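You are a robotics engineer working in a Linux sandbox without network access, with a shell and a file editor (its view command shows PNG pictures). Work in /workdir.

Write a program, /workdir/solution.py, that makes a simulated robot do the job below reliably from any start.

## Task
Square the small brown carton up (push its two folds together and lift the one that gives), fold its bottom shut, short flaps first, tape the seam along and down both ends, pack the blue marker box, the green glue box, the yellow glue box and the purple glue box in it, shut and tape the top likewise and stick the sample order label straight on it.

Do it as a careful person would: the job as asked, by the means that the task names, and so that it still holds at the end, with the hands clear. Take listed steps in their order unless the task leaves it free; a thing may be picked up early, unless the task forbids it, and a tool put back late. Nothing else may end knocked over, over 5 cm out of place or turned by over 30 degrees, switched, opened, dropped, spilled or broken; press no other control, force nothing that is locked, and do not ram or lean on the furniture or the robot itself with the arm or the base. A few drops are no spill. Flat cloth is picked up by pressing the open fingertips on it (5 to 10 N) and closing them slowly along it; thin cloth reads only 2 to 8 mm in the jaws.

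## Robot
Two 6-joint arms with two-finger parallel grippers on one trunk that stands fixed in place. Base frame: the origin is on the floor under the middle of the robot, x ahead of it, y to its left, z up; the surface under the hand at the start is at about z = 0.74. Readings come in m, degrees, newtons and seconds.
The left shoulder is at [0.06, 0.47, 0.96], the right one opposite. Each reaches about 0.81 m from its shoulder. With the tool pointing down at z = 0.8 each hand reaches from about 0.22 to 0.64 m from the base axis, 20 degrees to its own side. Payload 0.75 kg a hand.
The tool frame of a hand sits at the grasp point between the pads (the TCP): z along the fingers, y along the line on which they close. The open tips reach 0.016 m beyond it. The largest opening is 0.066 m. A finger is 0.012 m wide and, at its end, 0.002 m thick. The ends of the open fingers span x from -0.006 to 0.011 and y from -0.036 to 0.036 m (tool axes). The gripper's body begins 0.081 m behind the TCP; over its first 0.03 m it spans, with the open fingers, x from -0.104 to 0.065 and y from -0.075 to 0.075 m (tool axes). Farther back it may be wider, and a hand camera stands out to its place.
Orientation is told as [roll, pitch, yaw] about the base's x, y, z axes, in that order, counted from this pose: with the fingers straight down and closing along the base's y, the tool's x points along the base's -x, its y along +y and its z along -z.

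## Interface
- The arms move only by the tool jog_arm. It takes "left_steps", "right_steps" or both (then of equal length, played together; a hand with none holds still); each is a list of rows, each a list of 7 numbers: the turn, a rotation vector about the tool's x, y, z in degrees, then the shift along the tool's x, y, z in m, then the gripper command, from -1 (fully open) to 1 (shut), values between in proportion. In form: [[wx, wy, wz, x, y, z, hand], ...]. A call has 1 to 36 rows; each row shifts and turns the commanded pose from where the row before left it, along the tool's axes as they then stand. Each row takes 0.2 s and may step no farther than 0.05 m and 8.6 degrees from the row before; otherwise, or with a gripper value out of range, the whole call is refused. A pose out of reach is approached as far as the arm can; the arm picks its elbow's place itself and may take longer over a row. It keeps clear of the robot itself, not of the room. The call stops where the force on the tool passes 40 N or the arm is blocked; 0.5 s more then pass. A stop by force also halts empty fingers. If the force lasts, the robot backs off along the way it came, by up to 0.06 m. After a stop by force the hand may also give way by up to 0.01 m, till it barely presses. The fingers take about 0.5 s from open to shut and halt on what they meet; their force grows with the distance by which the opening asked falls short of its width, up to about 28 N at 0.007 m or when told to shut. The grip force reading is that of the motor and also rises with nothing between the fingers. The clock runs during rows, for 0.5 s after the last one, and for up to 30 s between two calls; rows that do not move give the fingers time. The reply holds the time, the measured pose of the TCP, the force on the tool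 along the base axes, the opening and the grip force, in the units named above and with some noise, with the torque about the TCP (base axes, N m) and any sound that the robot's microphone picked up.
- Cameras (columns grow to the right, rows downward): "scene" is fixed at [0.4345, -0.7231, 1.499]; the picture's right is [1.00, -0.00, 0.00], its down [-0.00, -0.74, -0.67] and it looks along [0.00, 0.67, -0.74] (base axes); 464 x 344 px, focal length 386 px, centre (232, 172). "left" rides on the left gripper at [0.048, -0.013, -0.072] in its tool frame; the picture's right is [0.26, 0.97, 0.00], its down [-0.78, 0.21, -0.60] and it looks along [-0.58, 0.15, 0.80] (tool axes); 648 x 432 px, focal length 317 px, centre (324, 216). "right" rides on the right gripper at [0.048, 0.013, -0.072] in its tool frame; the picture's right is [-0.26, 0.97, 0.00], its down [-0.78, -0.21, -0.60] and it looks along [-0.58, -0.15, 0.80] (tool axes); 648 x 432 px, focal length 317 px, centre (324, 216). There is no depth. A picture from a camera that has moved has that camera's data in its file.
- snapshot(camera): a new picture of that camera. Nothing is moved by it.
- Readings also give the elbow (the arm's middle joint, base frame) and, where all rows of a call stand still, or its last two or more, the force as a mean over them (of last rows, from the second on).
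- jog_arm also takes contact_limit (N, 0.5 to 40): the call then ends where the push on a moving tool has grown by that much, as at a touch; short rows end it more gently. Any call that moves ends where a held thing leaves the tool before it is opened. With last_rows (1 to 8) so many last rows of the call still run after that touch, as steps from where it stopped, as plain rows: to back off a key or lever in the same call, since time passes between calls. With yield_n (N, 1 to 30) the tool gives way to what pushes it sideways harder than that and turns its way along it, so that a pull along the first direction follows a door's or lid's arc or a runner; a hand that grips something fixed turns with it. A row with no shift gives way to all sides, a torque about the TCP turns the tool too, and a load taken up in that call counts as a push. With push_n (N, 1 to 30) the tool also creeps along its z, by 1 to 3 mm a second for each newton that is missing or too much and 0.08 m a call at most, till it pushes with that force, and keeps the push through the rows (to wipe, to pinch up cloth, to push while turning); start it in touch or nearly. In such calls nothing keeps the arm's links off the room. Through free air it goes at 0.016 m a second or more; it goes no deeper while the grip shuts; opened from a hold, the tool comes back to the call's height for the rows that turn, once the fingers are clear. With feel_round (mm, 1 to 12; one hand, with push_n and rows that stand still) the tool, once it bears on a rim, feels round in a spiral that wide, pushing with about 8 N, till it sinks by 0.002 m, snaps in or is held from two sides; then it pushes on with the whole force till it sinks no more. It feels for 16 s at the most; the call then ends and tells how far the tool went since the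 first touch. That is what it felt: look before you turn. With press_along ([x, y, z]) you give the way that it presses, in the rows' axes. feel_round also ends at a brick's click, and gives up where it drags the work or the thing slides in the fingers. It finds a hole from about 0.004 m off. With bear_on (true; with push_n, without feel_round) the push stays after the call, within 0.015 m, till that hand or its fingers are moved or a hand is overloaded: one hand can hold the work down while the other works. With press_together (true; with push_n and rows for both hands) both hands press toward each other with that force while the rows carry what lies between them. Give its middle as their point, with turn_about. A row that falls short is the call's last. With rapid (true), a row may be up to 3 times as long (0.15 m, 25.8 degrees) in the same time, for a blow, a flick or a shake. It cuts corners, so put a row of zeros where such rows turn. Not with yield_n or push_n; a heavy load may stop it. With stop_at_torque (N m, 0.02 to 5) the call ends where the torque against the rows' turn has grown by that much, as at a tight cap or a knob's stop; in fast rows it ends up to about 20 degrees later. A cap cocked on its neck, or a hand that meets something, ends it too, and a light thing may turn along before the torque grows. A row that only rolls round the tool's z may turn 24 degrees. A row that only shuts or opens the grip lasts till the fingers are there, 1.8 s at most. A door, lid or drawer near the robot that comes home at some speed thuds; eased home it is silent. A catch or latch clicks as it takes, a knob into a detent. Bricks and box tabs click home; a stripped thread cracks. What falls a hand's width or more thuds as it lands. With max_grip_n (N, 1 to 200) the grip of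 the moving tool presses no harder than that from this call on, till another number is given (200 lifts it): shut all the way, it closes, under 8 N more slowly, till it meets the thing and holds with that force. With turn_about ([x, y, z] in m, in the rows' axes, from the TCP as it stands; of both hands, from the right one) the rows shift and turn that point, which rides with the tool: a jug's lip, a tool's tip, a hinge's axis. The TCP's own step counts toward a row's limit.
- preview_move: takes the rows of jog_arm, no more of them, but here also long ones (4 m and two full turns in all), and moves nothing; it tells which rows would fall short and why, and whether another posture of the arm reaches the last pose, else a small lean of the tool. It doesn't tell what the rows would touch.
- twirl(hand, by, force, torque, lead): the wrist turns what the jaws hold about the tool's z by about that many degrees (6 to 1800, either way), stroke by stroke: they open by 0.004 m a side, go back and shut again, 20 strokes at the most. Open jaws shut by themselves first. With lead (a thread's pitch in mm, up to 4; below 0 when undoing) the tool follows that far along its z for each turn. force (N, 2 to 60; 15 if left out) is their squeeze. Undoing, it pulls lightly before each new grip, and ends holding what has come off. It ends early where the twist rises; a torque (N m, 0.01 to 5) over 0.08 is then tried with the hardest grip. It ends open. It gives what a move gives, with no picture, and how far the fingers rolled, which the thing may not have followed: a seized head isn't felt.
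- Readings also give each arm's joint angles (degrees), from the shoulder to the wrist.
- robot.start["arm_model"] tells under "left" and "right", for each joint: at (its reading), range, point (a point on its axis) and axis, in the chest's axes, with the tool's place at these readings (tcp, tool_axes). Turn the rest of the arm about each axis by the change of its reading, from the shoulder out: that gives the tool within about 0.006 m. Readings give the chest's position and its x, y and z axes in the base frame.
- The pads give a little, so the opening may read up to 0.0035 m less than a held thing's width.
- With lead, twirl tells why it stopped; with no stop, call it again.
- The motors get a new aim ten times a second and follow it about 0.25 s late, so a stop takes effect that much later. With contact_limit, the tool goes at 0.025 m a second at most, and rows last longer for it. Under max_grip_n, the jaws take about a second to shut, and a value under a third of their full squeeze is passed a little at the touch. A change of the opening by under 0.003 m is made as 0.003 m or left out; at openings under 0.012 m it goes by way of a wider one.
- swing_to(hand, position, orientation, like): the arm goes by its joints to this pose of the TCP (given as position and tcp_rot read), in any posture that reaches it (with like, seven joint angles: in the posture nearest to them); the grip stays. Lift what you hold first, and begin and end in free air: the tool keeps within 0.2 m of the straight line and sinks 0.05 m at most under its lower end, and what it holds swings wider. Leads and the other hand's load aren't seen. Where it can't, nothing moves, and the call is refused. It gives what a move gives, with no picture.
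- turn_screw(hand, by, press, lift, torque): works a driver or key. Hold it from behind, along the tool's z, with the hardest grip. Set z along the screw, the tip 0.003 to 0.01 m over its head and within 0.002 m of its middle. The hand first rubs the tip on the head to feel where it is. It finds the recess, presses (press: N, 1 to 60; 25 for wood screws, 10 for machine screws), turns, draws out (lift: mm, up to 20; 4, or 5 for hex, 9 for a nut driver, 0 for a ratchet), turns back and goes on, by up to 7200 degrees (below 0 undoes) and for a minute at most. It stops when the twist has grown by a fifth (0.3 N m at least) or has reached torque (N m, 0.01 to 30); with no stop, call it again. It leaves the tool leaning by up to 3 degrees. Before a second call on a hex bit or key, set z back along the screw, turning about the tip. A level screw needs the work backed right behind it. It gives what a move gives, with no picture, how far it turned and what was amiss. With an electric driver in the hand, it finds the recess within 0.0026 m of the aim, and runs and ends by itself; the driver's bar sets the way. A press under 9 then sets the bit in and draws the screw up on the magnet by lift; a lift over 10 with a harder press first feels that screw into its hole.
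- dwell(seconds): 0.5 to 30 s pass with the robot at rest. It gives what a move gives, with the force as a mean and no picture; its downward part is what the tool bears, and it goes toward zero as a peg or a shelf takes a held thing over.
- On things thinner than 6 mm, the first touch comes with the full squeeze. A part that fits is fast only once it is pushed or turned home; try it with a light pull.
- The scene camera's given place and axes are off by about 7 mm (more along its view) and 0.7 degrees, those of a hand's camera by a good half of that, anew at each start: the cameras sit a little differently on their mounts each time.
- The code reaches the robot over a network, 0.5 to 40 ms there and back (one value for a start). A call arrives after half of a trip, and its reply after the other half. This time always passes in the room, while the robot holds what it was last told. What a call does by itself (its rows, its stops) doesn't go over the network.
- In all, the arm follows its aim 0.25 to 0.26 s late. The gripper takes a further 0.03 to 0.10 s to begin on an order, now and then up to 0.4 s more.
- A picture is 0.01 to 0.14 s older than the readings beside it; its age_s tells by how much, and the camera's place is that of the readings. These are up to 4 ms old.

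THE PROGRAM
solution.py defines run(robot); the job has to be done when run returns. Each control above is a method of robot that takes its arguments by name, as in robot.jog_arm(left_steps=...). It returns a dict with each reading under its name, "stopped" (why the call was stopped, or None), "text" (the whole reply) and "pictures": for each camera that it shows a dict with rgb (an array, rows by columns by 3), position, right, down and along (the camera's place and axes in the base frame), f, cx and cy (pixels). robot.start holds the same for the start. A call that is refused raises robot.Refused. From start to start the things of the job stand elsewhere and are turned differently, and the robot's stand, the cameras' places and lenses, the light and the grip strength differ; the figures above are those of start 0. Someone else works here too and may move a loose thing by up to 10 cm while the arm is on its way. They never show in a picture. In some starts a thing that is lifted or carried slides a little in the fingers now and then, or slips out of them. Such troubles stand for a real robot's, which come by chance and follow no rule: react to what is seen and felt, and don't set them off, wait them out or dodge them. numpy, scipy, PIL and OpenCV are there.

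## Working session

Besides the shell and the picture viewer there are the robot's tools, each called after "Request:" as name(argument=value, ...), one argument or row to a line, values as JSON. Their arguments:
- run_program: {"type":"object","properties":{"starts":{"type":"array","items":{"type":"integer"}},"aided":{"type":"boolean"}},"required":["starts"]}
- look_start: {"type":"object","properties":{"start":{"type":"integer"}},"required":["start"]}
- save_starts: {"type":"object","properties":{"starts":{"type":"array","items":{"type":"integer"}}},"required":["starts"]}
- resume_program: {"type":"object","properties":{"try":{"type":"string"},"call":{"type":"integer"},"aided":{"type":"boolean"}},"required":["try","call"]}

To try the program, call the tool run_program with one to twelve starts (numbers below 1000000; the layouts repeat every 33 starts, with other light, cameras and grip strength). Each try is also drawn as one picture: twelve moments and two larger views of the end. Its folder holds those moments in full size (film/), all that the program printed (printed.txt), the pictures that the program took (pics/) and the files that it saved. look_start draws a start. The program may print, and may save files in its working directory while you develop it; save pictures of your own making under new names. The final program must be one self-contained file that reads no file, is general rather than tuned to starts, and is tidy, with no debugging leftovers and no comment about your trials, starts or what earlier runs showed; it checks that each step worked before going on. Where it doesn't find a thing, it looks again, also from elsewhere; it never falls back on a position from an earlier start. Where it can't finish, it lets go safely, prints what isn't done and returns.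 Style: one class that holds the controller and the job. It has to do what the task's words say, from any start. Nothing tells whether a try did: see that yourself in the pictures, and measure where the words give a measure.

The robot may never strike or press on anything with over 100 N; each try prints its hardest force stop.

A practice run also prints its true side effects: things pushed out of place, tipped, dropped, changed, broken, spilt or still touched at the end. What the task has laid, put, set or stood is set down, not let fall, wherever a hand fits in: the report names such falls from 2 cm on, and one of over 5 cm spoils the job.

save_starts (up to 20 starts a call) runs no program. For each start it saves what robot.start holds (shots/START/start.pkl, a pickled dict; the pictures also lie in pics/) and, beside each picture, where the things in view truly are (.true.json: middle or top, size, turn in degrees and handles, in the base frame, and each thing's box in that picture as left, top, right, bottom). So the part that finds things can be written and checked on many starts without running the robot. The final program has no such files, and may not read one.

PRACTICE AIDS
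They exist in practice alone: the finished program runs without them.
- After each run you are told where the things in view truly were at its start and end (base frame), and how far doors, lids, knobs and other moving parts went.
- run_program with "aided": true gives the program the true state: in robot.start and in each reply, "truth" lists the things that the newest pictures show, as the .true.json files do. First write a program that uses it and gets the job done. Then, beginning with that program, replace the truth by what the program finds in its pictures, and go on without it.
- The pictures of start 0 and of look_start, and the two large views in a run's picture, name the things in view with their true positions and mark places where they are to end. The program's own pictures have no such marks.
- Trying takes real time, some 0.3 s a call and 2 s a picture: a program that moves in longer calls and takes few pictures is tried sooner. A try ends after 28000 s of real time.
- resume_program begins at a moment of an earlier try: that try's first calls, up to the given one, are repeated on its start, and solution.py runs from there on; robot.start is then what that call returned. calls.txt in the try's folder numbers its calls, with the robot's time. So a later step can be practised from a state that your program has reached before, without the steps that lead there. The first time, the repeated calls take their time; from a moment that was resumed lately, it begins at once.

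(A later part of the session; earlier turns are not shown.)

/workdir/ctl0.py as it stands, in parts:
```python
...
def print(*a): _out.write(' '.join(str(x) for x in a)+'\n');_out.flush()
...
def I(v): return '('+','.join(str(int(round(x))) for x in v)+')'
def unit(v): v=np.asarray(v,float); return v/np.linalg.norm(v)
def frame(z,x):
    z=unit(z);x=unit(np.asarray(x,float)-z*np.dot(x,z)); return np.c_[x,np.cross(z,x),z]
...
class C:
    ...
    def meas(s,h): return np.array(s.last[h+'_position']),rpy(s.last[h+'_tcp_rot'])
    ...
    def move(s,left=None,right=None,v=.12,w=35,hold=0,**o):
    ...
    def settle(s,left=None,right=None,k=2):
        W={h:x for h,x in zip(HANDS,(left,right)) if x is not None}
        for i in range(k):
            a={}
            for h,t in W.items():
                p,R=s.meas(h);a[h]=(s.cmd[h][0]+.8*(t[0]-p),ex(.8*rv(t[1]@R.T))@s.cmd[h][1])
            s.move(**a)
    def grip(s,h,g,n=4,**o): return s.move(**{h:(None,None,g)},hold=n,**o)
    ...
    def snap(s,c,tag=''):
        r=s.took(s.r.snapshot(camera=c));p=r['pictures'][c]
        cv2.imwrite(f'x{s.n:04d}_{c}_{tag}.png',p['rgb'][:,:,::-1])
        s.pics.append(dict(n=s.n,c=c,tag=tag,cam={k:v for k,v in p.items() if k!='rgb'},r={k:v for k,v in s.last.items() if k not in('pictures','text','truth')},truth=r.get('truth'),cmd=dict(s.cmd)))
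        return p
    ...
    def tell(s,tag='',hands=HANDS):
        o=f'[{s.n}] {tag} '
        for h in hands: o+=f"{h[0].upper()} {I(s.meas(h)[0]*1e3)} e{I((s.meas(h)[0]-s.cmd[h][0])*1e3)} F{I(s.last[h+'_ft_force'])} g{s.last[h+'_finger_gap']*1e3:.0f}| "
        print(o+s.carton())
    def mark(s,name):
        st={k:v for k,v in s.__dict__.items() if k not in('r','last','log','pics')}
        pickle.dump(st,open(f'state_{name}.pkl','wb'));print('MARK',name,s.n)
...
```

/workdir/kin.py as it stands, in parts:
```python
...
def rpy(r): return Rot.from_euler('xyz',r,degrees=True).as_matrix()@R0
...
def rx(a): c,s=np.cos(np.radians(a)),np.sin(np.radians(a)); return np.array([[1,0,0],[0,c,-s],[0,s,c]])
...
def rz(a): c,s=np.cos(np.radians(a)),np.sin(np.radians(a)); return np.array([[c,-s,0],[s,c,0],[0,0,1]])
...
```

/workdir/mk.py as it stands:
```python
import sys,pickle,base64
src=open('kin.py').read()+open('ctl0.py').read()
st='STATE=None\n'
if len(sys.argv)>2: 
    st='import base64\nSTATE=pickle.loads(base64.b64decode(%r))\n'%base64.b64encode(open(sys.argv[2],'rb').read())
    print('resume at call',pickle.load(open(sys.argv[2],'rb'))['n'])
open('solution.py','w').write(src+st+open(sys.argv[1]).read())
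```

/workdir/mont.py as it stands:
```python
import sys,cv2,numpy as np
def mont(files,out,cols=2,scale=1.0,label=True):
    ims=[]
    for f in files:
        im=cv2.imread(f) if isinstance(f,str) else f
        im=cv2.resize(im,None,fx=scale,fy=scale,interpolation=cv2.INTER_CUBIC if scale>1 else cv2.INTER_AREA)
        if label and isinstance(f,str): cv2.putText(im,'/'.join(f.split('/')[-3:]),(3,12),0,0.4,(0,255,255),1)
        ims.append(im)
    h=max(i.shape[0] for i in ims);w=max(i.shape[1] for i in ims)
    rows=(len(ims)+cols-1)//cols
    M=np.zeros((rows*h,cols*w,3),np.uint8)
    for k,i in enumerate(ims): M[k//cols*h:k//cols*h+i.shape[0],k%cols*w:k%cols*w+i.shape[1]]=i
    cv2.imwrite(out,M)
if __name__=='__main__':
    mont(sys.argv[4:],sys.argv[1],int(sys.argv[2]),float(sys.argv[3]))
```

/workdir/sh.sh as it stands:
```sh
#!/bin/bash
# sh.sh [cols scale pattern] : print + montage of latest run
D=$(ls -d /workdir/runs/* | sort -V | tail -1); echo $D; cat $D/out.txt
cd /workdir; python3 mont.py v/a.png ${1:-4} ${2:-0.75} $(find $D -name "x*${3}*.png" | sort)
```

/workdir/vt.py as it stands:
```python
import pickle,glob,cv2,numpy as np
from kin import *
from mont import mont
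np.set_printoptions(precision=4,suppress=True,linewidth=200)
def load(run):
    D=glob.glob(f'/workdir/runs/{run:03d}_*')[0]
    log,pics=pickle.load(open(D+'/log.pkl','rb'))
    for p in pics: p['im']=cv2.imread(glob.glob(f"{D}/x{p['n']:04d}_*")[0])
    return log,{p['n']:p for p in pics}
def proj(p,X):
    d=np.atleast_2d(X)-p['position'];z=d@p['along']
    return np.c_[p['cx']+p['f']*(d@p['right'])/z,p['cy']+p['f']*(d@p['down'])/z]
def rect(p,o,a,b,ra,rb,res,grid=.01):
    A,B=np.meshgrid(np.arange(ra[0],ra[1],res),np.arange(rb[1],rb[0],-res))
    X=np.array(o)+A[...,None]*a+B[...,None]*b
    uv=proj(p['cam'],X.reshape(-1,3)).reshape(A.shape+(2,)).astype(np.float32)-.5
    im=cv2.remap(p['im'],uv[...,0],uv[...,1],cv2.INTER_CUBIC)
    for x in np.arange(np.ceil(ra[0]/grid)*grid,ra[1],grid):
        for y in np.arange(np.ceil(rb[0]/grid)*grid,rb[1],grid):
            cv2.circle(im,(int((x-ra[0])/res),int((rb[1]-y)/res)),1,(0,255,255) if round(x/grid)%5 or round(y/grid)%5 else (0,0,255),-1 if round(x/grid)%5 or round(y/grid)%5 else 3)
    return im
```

View /workdir/v/a.png

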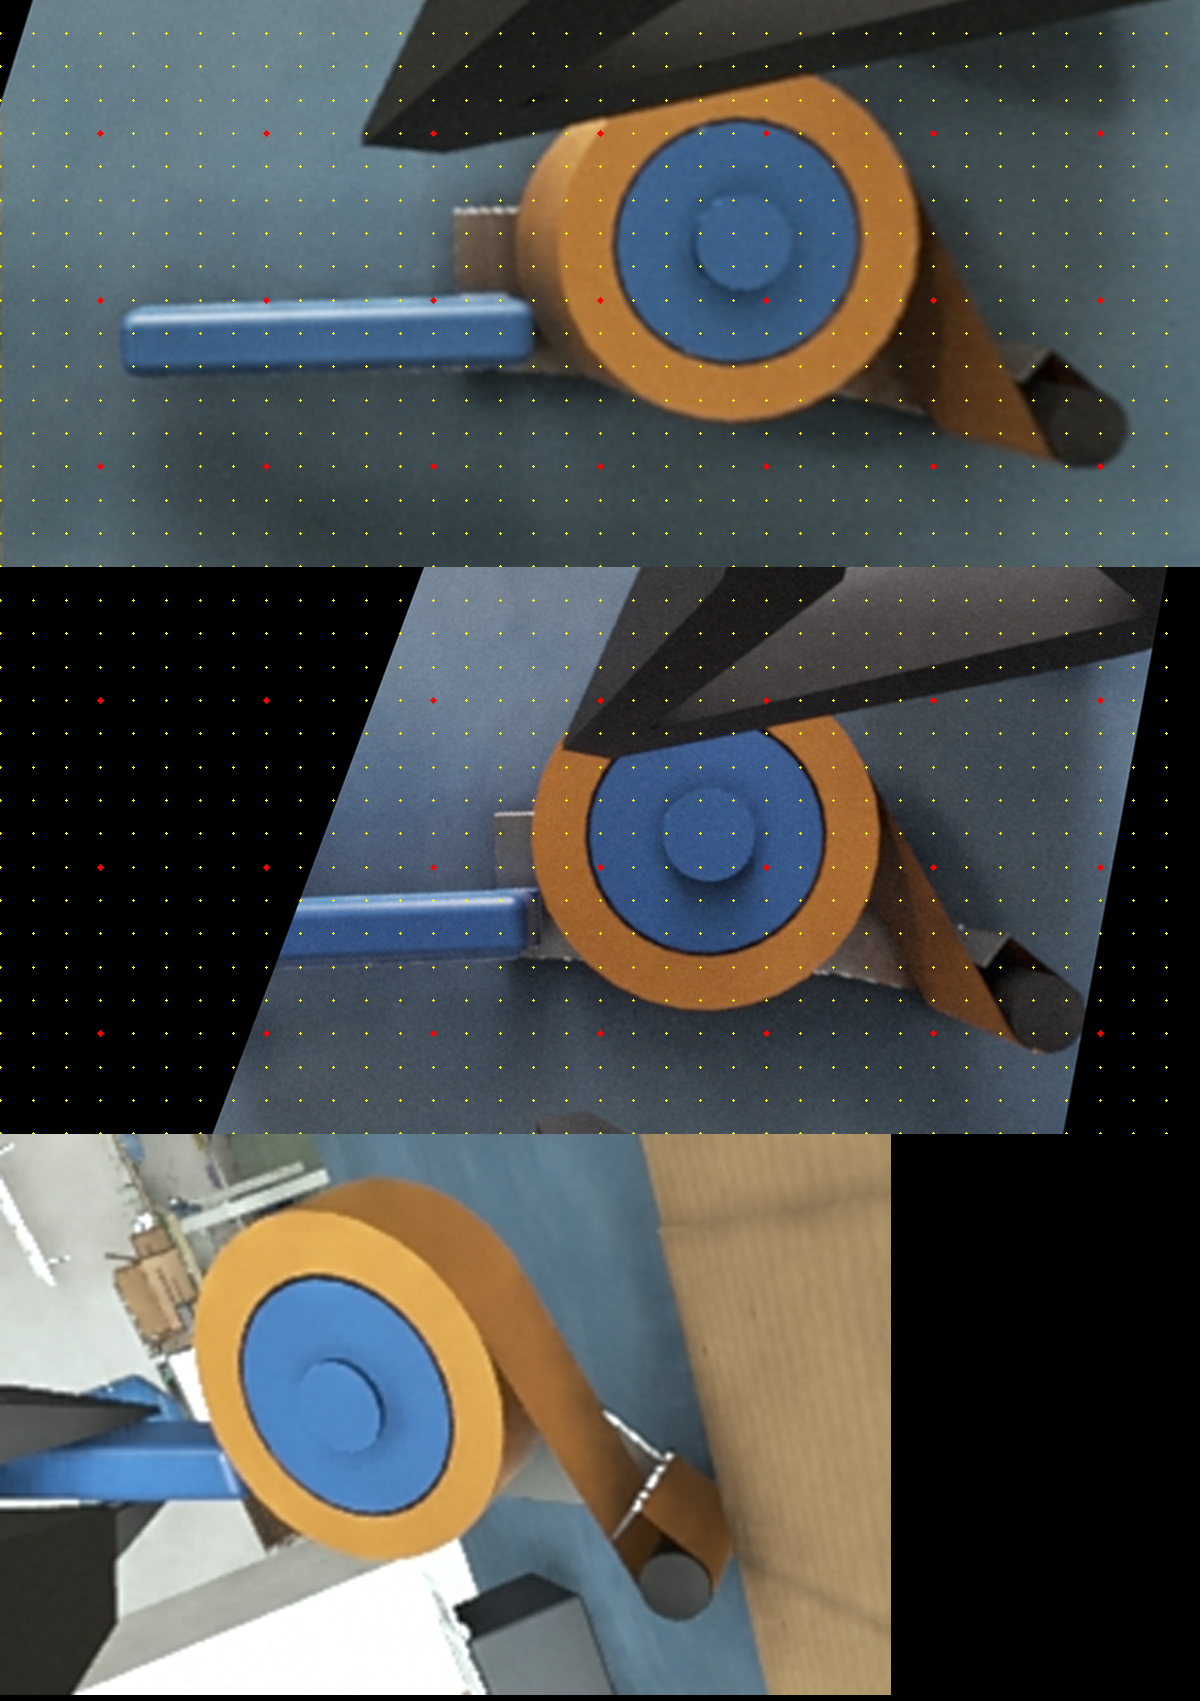

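```bash
cd /workdir
cat > ex/gc.py <<'E'
def gun(c):
    t=c.T['blue tape gun'];p,R=c.meas('right');y=R[:,1]
    d=np.array(t['centre'])-t['handles'][0];x=unit(d-y*(d@y));G=np.c_[x,y,np.cross(x,y)]
    ro=np.array(t['centre'])+G@[.1415,-.0505,0]
    xl=R.T@unit(d-y*.017)
    return f"phi {np.degrees(np.arctan2(xl[2],-xl[0])):.0f} dy {d@y*1e3:.0f} handle in tool {I(R.T@(t['handles'][0]-p)*1e3)} roller {I(ro*1e3)} tq {c.last['right_wrist_torque']}",R.T@(ro-p)
E
cat > ex/g2.py <<'E'
def job(c):
    c.move(right=([.45,-.55,1.0],rpy([0,20,0])),left=([.42,.2,.95],),v=.2);c.snap('right')
    t=c.T['blue tape gun']
    G=rz(t['yaw']);hd=np.array(t['handles'][0])
    R=frame(-Z,-G[:,0]);p=hd.copy();p[2]=.764
    c.move(right=(p+.08*Z,R));c.settle(right=(p+.08*Z,R))
    c.move(right=(c.cmd['right'][0]-.075*Z,),v=.06);c.settle(right=(p,R),k=1)
    c.grip('right',1);c.tell('grip',['right']);print(c.last['right_grasp_force'],gun(c)[0])
    p0=c.cmd['right'][0].copy()
    for a in (10,30,50,70,85):
        c.move(right=(p0+.24*(1-np.cos(np.radians(a)))*G[:,0]*.5+.25*np.sin(np.radians(a))*Z,),v=.1);c.tell('arc',['right']);print(gun(c)[0])
    c.move(right=(c.cmd['right'][0]+.1*Z,),v=.1,hold=4);c.tell('lift',['right']);print(gun(c)[0])
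    c.move(right=([.45,-.3,1.1],),v=.1,hold=4);c.tell('lift',['right']);print(gun(c)[0])
    c.snap('scene');c.mark('hang')
    for pitch in (-20,-40,-60,-80,-60,-30,0):
        c.move(right=(None,rpy([0,pitch,0])),hold=2);c.tell(f'pitch {pitch}',['right']);print(gun(c)[0])
        if pitch==-80: c.snap('scene')
E
cat ex/gc.py ex/g2.py > ex/_.py; python3 mk.py ex/_.py
```

```text
(no output)
```

Request:
run_program(
  starts=[26],
  aided=true,
)

```text
start 26: the program ran to its end; ended at 34 s after 24 calls; force stops 0; side effects: sample gun is still touched; picture: runs/010_start26/film.png
truly, at the start (base frame, m): small brown carton middle [0.478, -0.049, 0.742], turned -84.0 degrees; blue marker box middle [0.68, 0.209, 0.76], turned -24.0 degrees; small brown carton inside top [0.433, -0.054, 0.828], turned -84.0 degrees; green glue box middle [0.718, 0.331, 0.761], turned 36.0 degrees; yellow glue box middle [0.544, 0.165, 0.754], turned -94.0 degrees; purple glue box middle [0.562, 0.355, 0.754], turned -4.0 degrees; sample order label middle [0.636, -0.388, 0.815], turned -79.0 degrees; small brown carton left bottom flap middle [0.385, -0.024, 0.749], turned to 0.0 degrees (shut 90.0, open 0.0); small brown carton front bottom flap middle [0.385, -0.059, 0.742], turned to 0.0 degrees (shut 90.0, open 0.0); small brown carton back bottom flap middle [0.402, -0.228, 0.752], turned to 0.0 degrees (shut 90.0, open 0.0); small brown carton left wall middle [0.474, -0.015, 0.749], turned to 2.0 degrees (shut 90.0, open 0.0); small brown carton back wall middle [0.496, -0.218, 0.752], turned to 178.0 degrees (shut 90.0, open 0.0); small brown carton left top flap middle [0.564, -0.005, 0.749], turned to 0.0 degrees (shut 90.0, open 0.0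); small brown carton front top flap middle [0.571, -0.04, 0.742], turned to 0.0 degrees (shut 90.0, open 0.0); small brown carton back top flap middle [0.589, -0.209, 0.752], turned to 0.0 degrees (shut 90.0, open 0.0)
truly, at the end (base frame, m): blue marker box middle [0.68, 0.209, 0.76], turned -24.0 degrees; green glue box middle [0.718, 0.331, 0.761], turned 36.0 degrees; yellow glue box middle [0.544, 0.165, 0.754], turned -94.0 degrees; purple glue box middle [0.562, 0.355, 0.754], turned -4.0 degrees; sample order label middle [0.636, -0.388, 0.815], turned -79.0 degrees; blue tape gun middle [0.414, -0.284, 0.991], turned -179.0 degrees; small brown carton left wall middle [0.474, -0.015, 0.749], turned to 2.0 degrees (shut 90.0, open 0.0); small brown carton left bottom flap middle [0.385, -0.024, 0.749], turned to 0.0 degrees (shut 90.0, open 0.0); small brown carton left top flap middle [0.564, -0.005, 0.749], turned to 0.0 degrees (shut 90.0, open 0.0); small brown carton front bottom flap middle [0.385, -0.059, 0.742], turned to 0.0 degrees (shut 90.0, open 0.0); small brown carton front top flap middle [0.571, -0.04, 0.742], turned to 0.0 degrees (shut 90.0, open 0.0); small brown carton back bottom flap middle [0.402, -0.228, 0.752], turned to 0.0 degrees (shut 90.0, open 0.0); small brown carton back wall middle [0.496, -0.218, 0.752], turned to 178.0 degrees (shut 90.0, open 0.0); small brown carton back top flap middle [0.589, -0.209, 0.752], turned to 0.0 degrees (shut 90.0, open 0.0); label feeder middle [0.661, -0.383, 0.777], turned -79.0 degrees
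truly, parts that move: small brown carton left bottom flap turns from 90 (shut) to 0 (open) degrees: 0 at the start, 0 to 0 on the way, 0 at the end; small brown carton front bottom flap turns from 90 (shut) to 0 (open) degrees: 0 at the start, 0 to 0 on the way, 0 at the end; small brown carton back bottom flap turns from 90 (shut) to 0 (open) degrees: 0 at the start, 0 to 0 on the way, 0 at the end; small brown carton left wall turns from 90 (shut) to 0 (open) degrees: 2 at the start, 2 to 2 on the way, 2 at the end; small brown carton back wall turns from 90 (shut) to 0 (open) degrees: 178 at the start, 178 to 178 on the way, 178 at the end; small brown carton left top flap turns from 90 (shut) to 0 (open) degrees: 0 at the start, 0 to 0 on the way, 0 at the end; small brown carton front top flap turns from 90 (shut) to 0 (open) degrees: 0 at the start, 0 to 0 on the way, 0 at the end; small brown carton back top flap turns from 90 (shut) to 0 (open) degrees: 0 at the start, 0 to 0 on the way, 0 at the end
```

```bash
cd /workdir; ./sh.sh 2 1.5 scene | cut -c1-130
```

```text
/workdir/runs/010_start26
[8] grip R (442,-552,766) e(2,5,0) F(0,0,7) g22| B[478 -49 742] y-84 t0 LW2 RW2 
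32.6 phi 0 dy 16 handle in tool (0,1,-3) roller (677,-576,769) tq [0.41, 0.09, 0.03]
[9] arc R (432,-551,791) e(-9,7,-18) F(0,0,-7) g22| B[478 -49 742] y-84 t0 LW2 RW2 
phi 5 dy 17 handle in tool (-1,1,-3) roller (667,-576,766) tq [-0.12, 0.07, -0.03]
[10] arc R (449,-553,870) e(-6,4,-21) F(0,0,-6) g22| B[478 -49 742] y-84 t0 LW2 RW2 
phi 24 dy 14 handle in tool (-5,0,-1) roller (667,-580,766) tq [-0.11, 0.05, 0.07]
[11] arc R (478,-554,936) e(-4,2,-21) F(0,-1,-6) g22| B[478 -49 742] y-84 t0 LW2 RW2 
phi 44 dy 13 handle in tool (-9,-1,3) roller (649,-584,762) tq [-0.1, 0.1, 0.03]
[12] arc R (514,-554,993) e(-4,0,-8) F(-6,1,-6) g22| B[478 -49 742] y-84 t0 LW2 RW2 
phi 73 dy 13 handle in tool (-11,-1,10) roller (593,-590,757) tq [-0.08, 0.06, 0.0]
[13] arc R (546,-554,1007) e(-3,-1,-8) F(-8,1,-6) g22| B[478 -49 742] y-84 t0 LW2 RW2 
phi 72 dy 13 handle in tool (-10,-1,10) roller (626,-590,772) tq [-0.09, 0.05, 0.0]
14 ['right hand out of reach, approached as far as the arm can: row 5 (row 5: joint 5 at its end (1 is at the shoulder); short by 
[14] lift R (549,-555,1103) e(0,-1,-12) F(-4,1,-6) g22| B[478 -49 742] y-84 t0 LW2 
phi 73 dy 13 handle in tool (-11,0,9) roller (626,-589,867) tq [-0.07, 0.06, 0.02]
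[15] lift R (453,-300,1082) e(3,0,-19) F(7,2,-2) g22| B[478 -49 742] y-84 t0 LW2 RW2 
phi 72 dy 12 handle in tool (-12,0,10) roller (527,-340,845) tq [-0.08, 0.28, 0.01]
MARK hang 16
[17] pitch -20 R (451,-299,1082) e(1,1,-18) F(7,4,-1) g22| LW2 RW2 
phi 95 dy 15 handle in tool (-11,1,15) roller (516,-335,841) tq [-0.1, 0.32, -0.04]
[18] pitch -40 R (450,-299,1082) e(0,1,-19) F(5,3,-3) g22| LW2 RW2 
phi 112 dy 16 handle in tool (-11,2,17) roller (534,-334,848) tq [-0.11, 0.32, -0.03]
[19] pitch -60 R (451,-300,1083) e(1,0,-17) F(5,2,-3) g22| LW2 RW2 
phi 137 dy 18 handle in tool (-7,6,20) roller (517,-329,848) tq [-0.1, 0.26, -0.08]
[20] pitch -80 R (449,-300,1093) e(-1,0,-7) F(1,1,-2) g22| LW2 RW2 
phi 165 dy 19 handle in tool (-1,10,22) roller (488,-319,856) tq [-0.05, 0.23, 0.05]
[22] pitch -60 R (448,-299,1081) e(-2,1,-19) F(0,0,-8) g22| LW2 RW2 
phi 164 dy 17 handle in tool (0,7,22) roller (402,-328,845) tq [0.0, -0.14, 0.14]
[23] pitch -30 R (446,-301,1093) e(-5,-1,-7) F(-5,-2,-7) g22| LW2 RW2 
phi 136 dy 18 handle in tool (-5,1,22) roller (394,-332,851) tq [-0.01, -0.26, 0.03]
[24] pitch 0 R (448,-300,1095) e(-2,0,-5) F(-5,-3,-8) g22| LW2 RW2 
phi 117 dy 16 handle in tool (-8,-1,21) roller (350,-333,864) tq [-0.03, -0.31, -0.01]
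```

View /workdir/v/a.png

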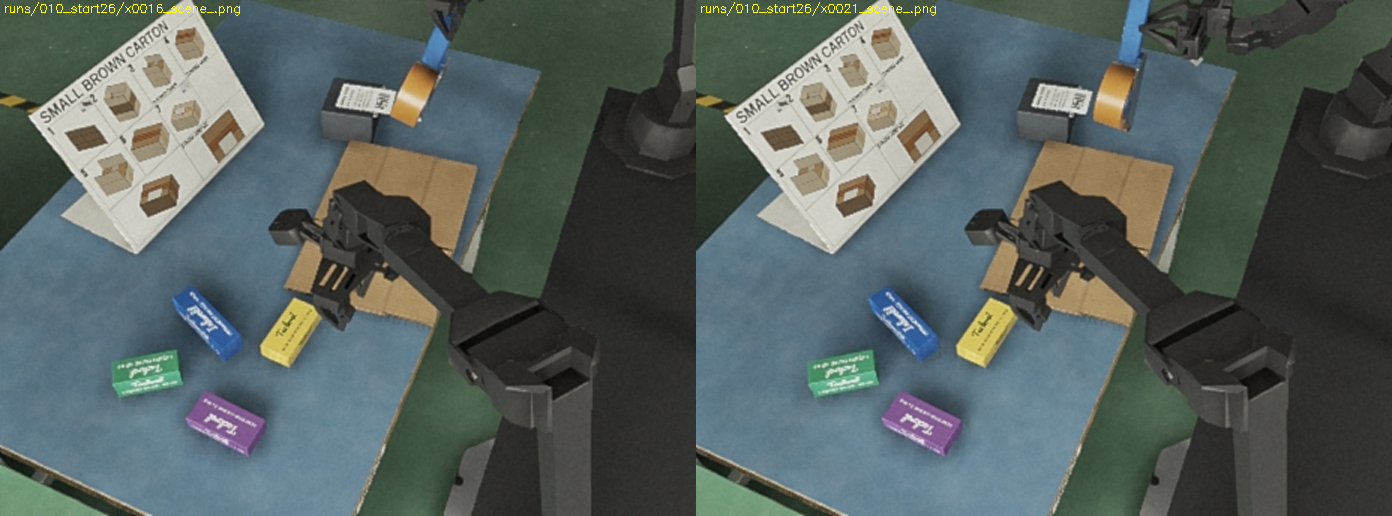

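```bash
cd /workdir; cat > ex/g3.py <<'E'
def job(c):
    c.snap('scene')
    c.move(right=(None,rpy([0,-18,0])));c.move(right=(None,rpy([0,-3,0])),hold=2);print(gun(c)[0])
    def tool(d,a): 
        a=np.radians(a);return frame(d*np.sin(a)-Z*np.cos(a),-d*np.cos(a)-Z*np.sin(a))
    RL=tool(unit([.3,-1,0]),25)
    c.move(left=([.41,.04,.80],RL));c.move(left=([.41,.04,.74],),v=.02,contact_limit=6);c.move(left=(c.cmd['left'][0]-.008*Z,));c.tell('hold')
    def pose(ro,e):
        R=rx(90-e)@rpy([0,-3,0]);return (np.array(ro)-R@off,R)
    def tell(tag): c.tell(tag,['right']);print('    ',gun(c)[0])
    off=gun(c)[1]
    c.move(right=pose([.48,-.1,.83],50));off=gun(c)[1];tell('above')
    c.move(right=pose([.48,-.08,.785],50));tell('near');c.snap('left')
    z=.785
    for i in range(4):
        z-=.008;c.move(right=pose([.48,-.08,z],50),v=.03);tell('down')
    c.snap('left');c.mark('pressed')
    for y in (-.1,-.13,-.16,-.2):
        c.move(right=pose([.48,y,z],50),v=.05);tell('pull')
    c.snap('left');c.snap('scene');c.mark('laid')
    for e in (70,90,105,120,135):
        c.move(right=pose([.48,-.2,z],e),v=.08);tell(f'tilt {e}');print([l for l in c.last['text'].split('\n') if ':' not in l or 'heard' in l or 'sound' in l])
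        if e>=105: c.snap('left')
    c.move(right=pose([.48,-.22,z+.07],100),v=.08);tell('off');c.snap('left');c.snap('scene')
    print([t for t in c.T.values() if 'tape' in t['name']])
E
cat ex/gc.py ex/g3.py > ex/_.py; python3 mk.py ex/_.py runs/010*/state_hang.pkl
```

```text
resume at call 16
```

Request:
resume_program(
  try="runs/010_start26",
  call=16,
  aided=true,
)

```text
start 26: the program ran to its end; ended at 52 s after 31 calls; force stops 0; side effects: sample carton left bottom is still touched; sample gun is still touched; picture: runs/011_start26/film.png
truly, at the start (base frame, m): small brown carton middle [0.478, -0.049, 0.742], turned -84.0 degrees; blue marker box middle [0.68, 0.209, 0.76], turned -24.0 degrees; small brown carton inside top [0.433, -0.054, 0.828], turned -84.0 degrees; green glue box middle [0.718, 0.331, 0.761], turned 36.0 degrees; yellow glue box middle [0.544, 0.165, 0.754], turned -94.0 degrees; purple glue box middle [0.562, 0.355, 0.754], turned -4.0 degrees; sample order label middle [0.636, -0.388, 0.815], turned -79.0 degrees; small brown carton left bottom flap middle [0.385, -0.024, 0.749], turned to 0.0 degrees (shut 90.0, open 0.0); small brown carton front bottom flap middle [0.385, -0.059, 0.742], turned to 0.0 degrees (shut 90.0, open 0.0); small brown carton back bottom flap middle [0.402, -0.228, 0.752], turned to 0.0 degrees (shut 90.0, open 0.0); small brown carton left wall middle [0.474, -0.015, 0.749], turned to 2.0 degrees (shut 90.0, open 0.0); small brown carton back wall middle [0.496, -0.218, 0.752], turned to 178.0 degrees (shut 90.0, open 0.0); small brown carton left top flap middle [0.564, -0.005, 0.749], turned to 0.0 degrees (shut 90.0, open 0.0); small brown carton front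 top flap middle [0.571, -0.04, 0.742], turned to 0.0 degrees (shut 90.0, open 0.0); small brown carton back top flap middle [0.589, -0.209, 0.752], turned to 0.0 degrees (shut 90.0, open 0.0)
truly, at the end (base frame, m): small brown carton middle [0.479, -0.051, 0.742], turned -84.0 degrees; blue marker box middle [0.68, 0.209, 0.76], turned -24.0 degrees; green glue box middle [0.718, 0.331, 0.761], turned 36.0 degrees; yellow glue box middle [0.544, 0.165, 0.754], turned -94.0 degrees; purple glue box middle [0.562, 0.355, 0.754], turned -4.0 degrees; sample order label middle [0.636, -0.388, 0.815], turned -79.0 degrees; small brown carton left bottom flap middle [0.385, -0.026, 0.748], turned to 0.3 degrees (shut 90.0, open 0.0); small brown carton left wall middle [0.475, -0.016, 0.749], turned to 2.0 degrees (shut 90.0, open 0.0); small brown carton front bottom flap middle [0.385, -0.061, 0.742], turned to -0.0 degrees (shut 90.0, open 0.0); blue tape gun middle [0.489, -0.28, 0.926], turned 93.0 degrees; small brown carton left top flap middle [0.564, -0.007, 0.749], turned to 0.0 degrees (shut 90.0, open 0.0); small brown carton front top flap middle [0.572, -0.041, 0.742], turned to 0.0 degrees (shut 90.0, open 0.0); small brown carton back bottom flap middle [0.403, -0.23, 0.752], turned to 0.0 degrees (shut 90.0, open 0.0); small brown carton back wall middle [0.496, -0.22, 0.752], turned to 178.0 degrees (shut 90.0, open 0.0); label feeder middle [0.661, -0.383, 0.777], turned -79.0 degrees; small brown carton back top flap middle [0.59, -0.21, 0.752], turned to 0.0 degrees (shut 90.0, open 0.0)
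truly, parts that move: small brown carton left bottom flap turns from 90 (shut) to 0 (open) degrees: 0 at the start, 0 to 0.3 on the way, 0.3 at the end; small brown carton front bottom flap turns from 90 (shut) to 0 (open) degrees: 0 at the start, 0 to 0 on the way, -0 at the end; small brown carton back bottom flap turns from 90 (shut) to 0 (open) degrees: 0 at the start, 0 to 0 on the way, 0 at the end; small brown carton left wall turns from 90 (shut) to 0 (open) degrees: 2 at the start, 2 to 2 on the way, 2 at the end; small brown carton back wall turns from 90 (shut) to 0 (open) degrees: 178 at the start, 178 to 178 on the way, 178 at the end; small brown carton left top flap turns from 90 (shut) to 0 (open) degrees: 0 at the start, 0 to 0 on the way, 0 at the end; small brown carton front top flap turns from 90 (shut) to 0 (open) degrees: 0 at the start, 0 to 0 on the way, 0 at the end; small brown carton back top flap turns from 90 (shut) to 0 (open) degrees: 0 at the start, 0 to 0 on the way, 0 at the end
```

```bash
cd /workdir; ./sh.sh 3 0.95 | cut -c1-150
```

```text
/workdir/runs/011_start26
phi 95 dy 15 handle in tool (-11,-1,16) roller (451,-334,845) tq [-0.03, -0.09, -0.05]
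STOP 21 stopped in row 8 (left hand): the force on the tool changed by as much as was asked; the commanded pose now lies on the row's line, as far alo
[22] hold L (412,47,772) e(0,0,8) F(-2,2,5) g66| R (448,-300,1095) e(-2,-1,-5) F(0,0,-2) g22| B[478 -51 742] y-84 t0 LW2 
[23] above R (470,-235,1039) e(-3,-2,-5) F(1,1,-2) g22| B[478 -51 742] y-84 t0 LW2 
     phi 96 dy 13 handle in tool (-7,-2,20) roller (466,-103,818) tq [-0.47, 0.09, 0.06]
[24] near R (481,-216,1003) e(-2,-2,-3) F(0,-1,-2) g22| B[478 -51 742] y-84 t0 LW2 
     phi 96 dy 13 handle in tool (-7,-2,20) roller (477,-83,781) tq [-0.49, 0.09, 0.1]
[26] down R (481,-215,994) e(-2,-2,-3) F(1,0,-2) g22| B[478 -51 742] y-84 t0 LW2 
     phi 96 dy 14 handle in tool (-7,-3,20) roller (477,-82,773) tq [-0.48, 0.13, 0.13]
[27] down R (481,-215,988) e(-2,-1,-1) F(1,0,0) g22| B[478 -51 742] y-84 t0 LW2 
     phi 96 dy 14 handle in tool (-7,-3,20) roller (477,-81,767) tq [-0.25, 0.09, 0.13]
[28] down R (482,-213,986) e(-1,1,5) F(1,-1,3) g22| B[478 -51 742] y-84 t0 LW2 
     phi 96 dy 13 handle in tool (-6,-2,19) roller (479,-76,767) tq [0.14, 0.11, 0.17]
[29] down R (482,-212,982) e(-1,2,9) F(1,0,5) g22| B[478 -51 742] y-84 t0 LW2 
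     phi 96 dy 15 handle in tool (-6,-2,19) roller (480,-72,765) tq [0.39, 0.04, 0.12]
MARK pressed 30
[31] pull R (482,-228,974) e(-1,6,0) F(3,3,3) g22| B[478 -51 742] y-84 t0 LW2 
     phi 96 dy 21 handle in tool (-7,-2,19) roller (480,-85,763) tq [0.73, -0.22, -0.14]
[32] pull R (483,-256,967) e(0,7,-6) F(5,2,4) g23| B[478 -51 742] y-84 t0 LW2 
     phi 95 dy 26 handle in tool (-6,-2,18) roller (479,-110,761) tq [0.91, -0.27, -0.12]
[33] pull R (482,-287,966) e(-1,6,-7) F(6,2,3) g23| B[478 -51 742] y-84 t0 LW2 
     phi 95 dy 25 handle in tool (-6,-2,18) roller (481,-141,761) tq [0.86, -0.21, -0.11]
[34] pull R (483,-328,966) e(0,6,-7) F(5,1,1) g23| B[478 -51 742] y-84 t0 LW2 
     phi 95 dy 25 handle in tool (-6,-2,19) roller (479,-182,761) tq [0.8, -0.2, -0.11]
MARK laid 36
[37] tilt 70 R (480,-250,1006) e(-4,0,0) F(-5,-1,-2) g23| B[479 -51 742] y-84 t0 LW2 
     phi 94 dy 25 handle in tool (-9,0,16) roller (486,-183,765) tq [0.29, -0.06, -0.01]
[]
[38] tilt 90 R (480,-162,1012) e(-4,-1,4) F(-6,-4,1) g22| B[479 -51 742] y-84 t0 LW2 
     phi 94 dy 14 handle in tool (-11,1,13) roller (491,-193,764) tq [-0.11, 0.01, 0.03]
[]
39 ['right hand out of reach, approached as far as the arm can: row 4 (row 4: the arm is stretched; short by 0.012 m and 3.0 degrees)']
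[39] tilt 105 R (481,-120,1001) e(-2,-24,12) F(-4,-3,5) g22| B[479 -51 742] y-84 t0 LW2 
     phi 93 dy 12 handle in tool (-9,2,12) roller (494,-193,762) tq [-0.43, -0.06, 0.04]
[]
41 ['right hand out of reach, approached as far as the arm can: row 1 (row 1: the arm is stretched; short by 0.012 m and 3.0 degrees)']
[41] tilt 120 R (481,-120,1000) e(-3,-81,46) F(1,1,6) g22| B[479 -51 742] y-84 t0 LW2 
     phi 93 dy 13 handle in tool (-10,1,12) roller (494,-193,762) tq [-0.48, -0.03, 0.04]
[]
43 ['right hand out of reach, approached as far as the arm can: row 1 (row 1: the arm is stretched; short by 0.013 m and 3.0 degrees)']
[43] tilt 135 R (480,-120,1000) e(-3,-127,94) F(-2,-2,5) g22| B[479 -51 742] y-84 t0 LW2 
     phi 93 dy 12 handle in tool (-9,1,12) roller (492,-195,761) tq [-0.44, -0.11, 0.11]
[]
[45] off R (481,-331,1021) e(-2,-194,-46) F(8,2,-3) g22| B[479 -51 742] y-84 t0 LW2 
     phi 92 dy 8 handle in tool (-9,-2,14) roller (487,-266,776) tq [-0.27, -0.05, -0.02]
[{'name': 'blue tape gun', 'centre': [0.489, -0.28, 0.926], 'size': [0.307, 0.125, 0.058], 'yaw': 93.0, 'tilt': 92, 'foot_top_z': [0.76, 1.093], 'hand
```

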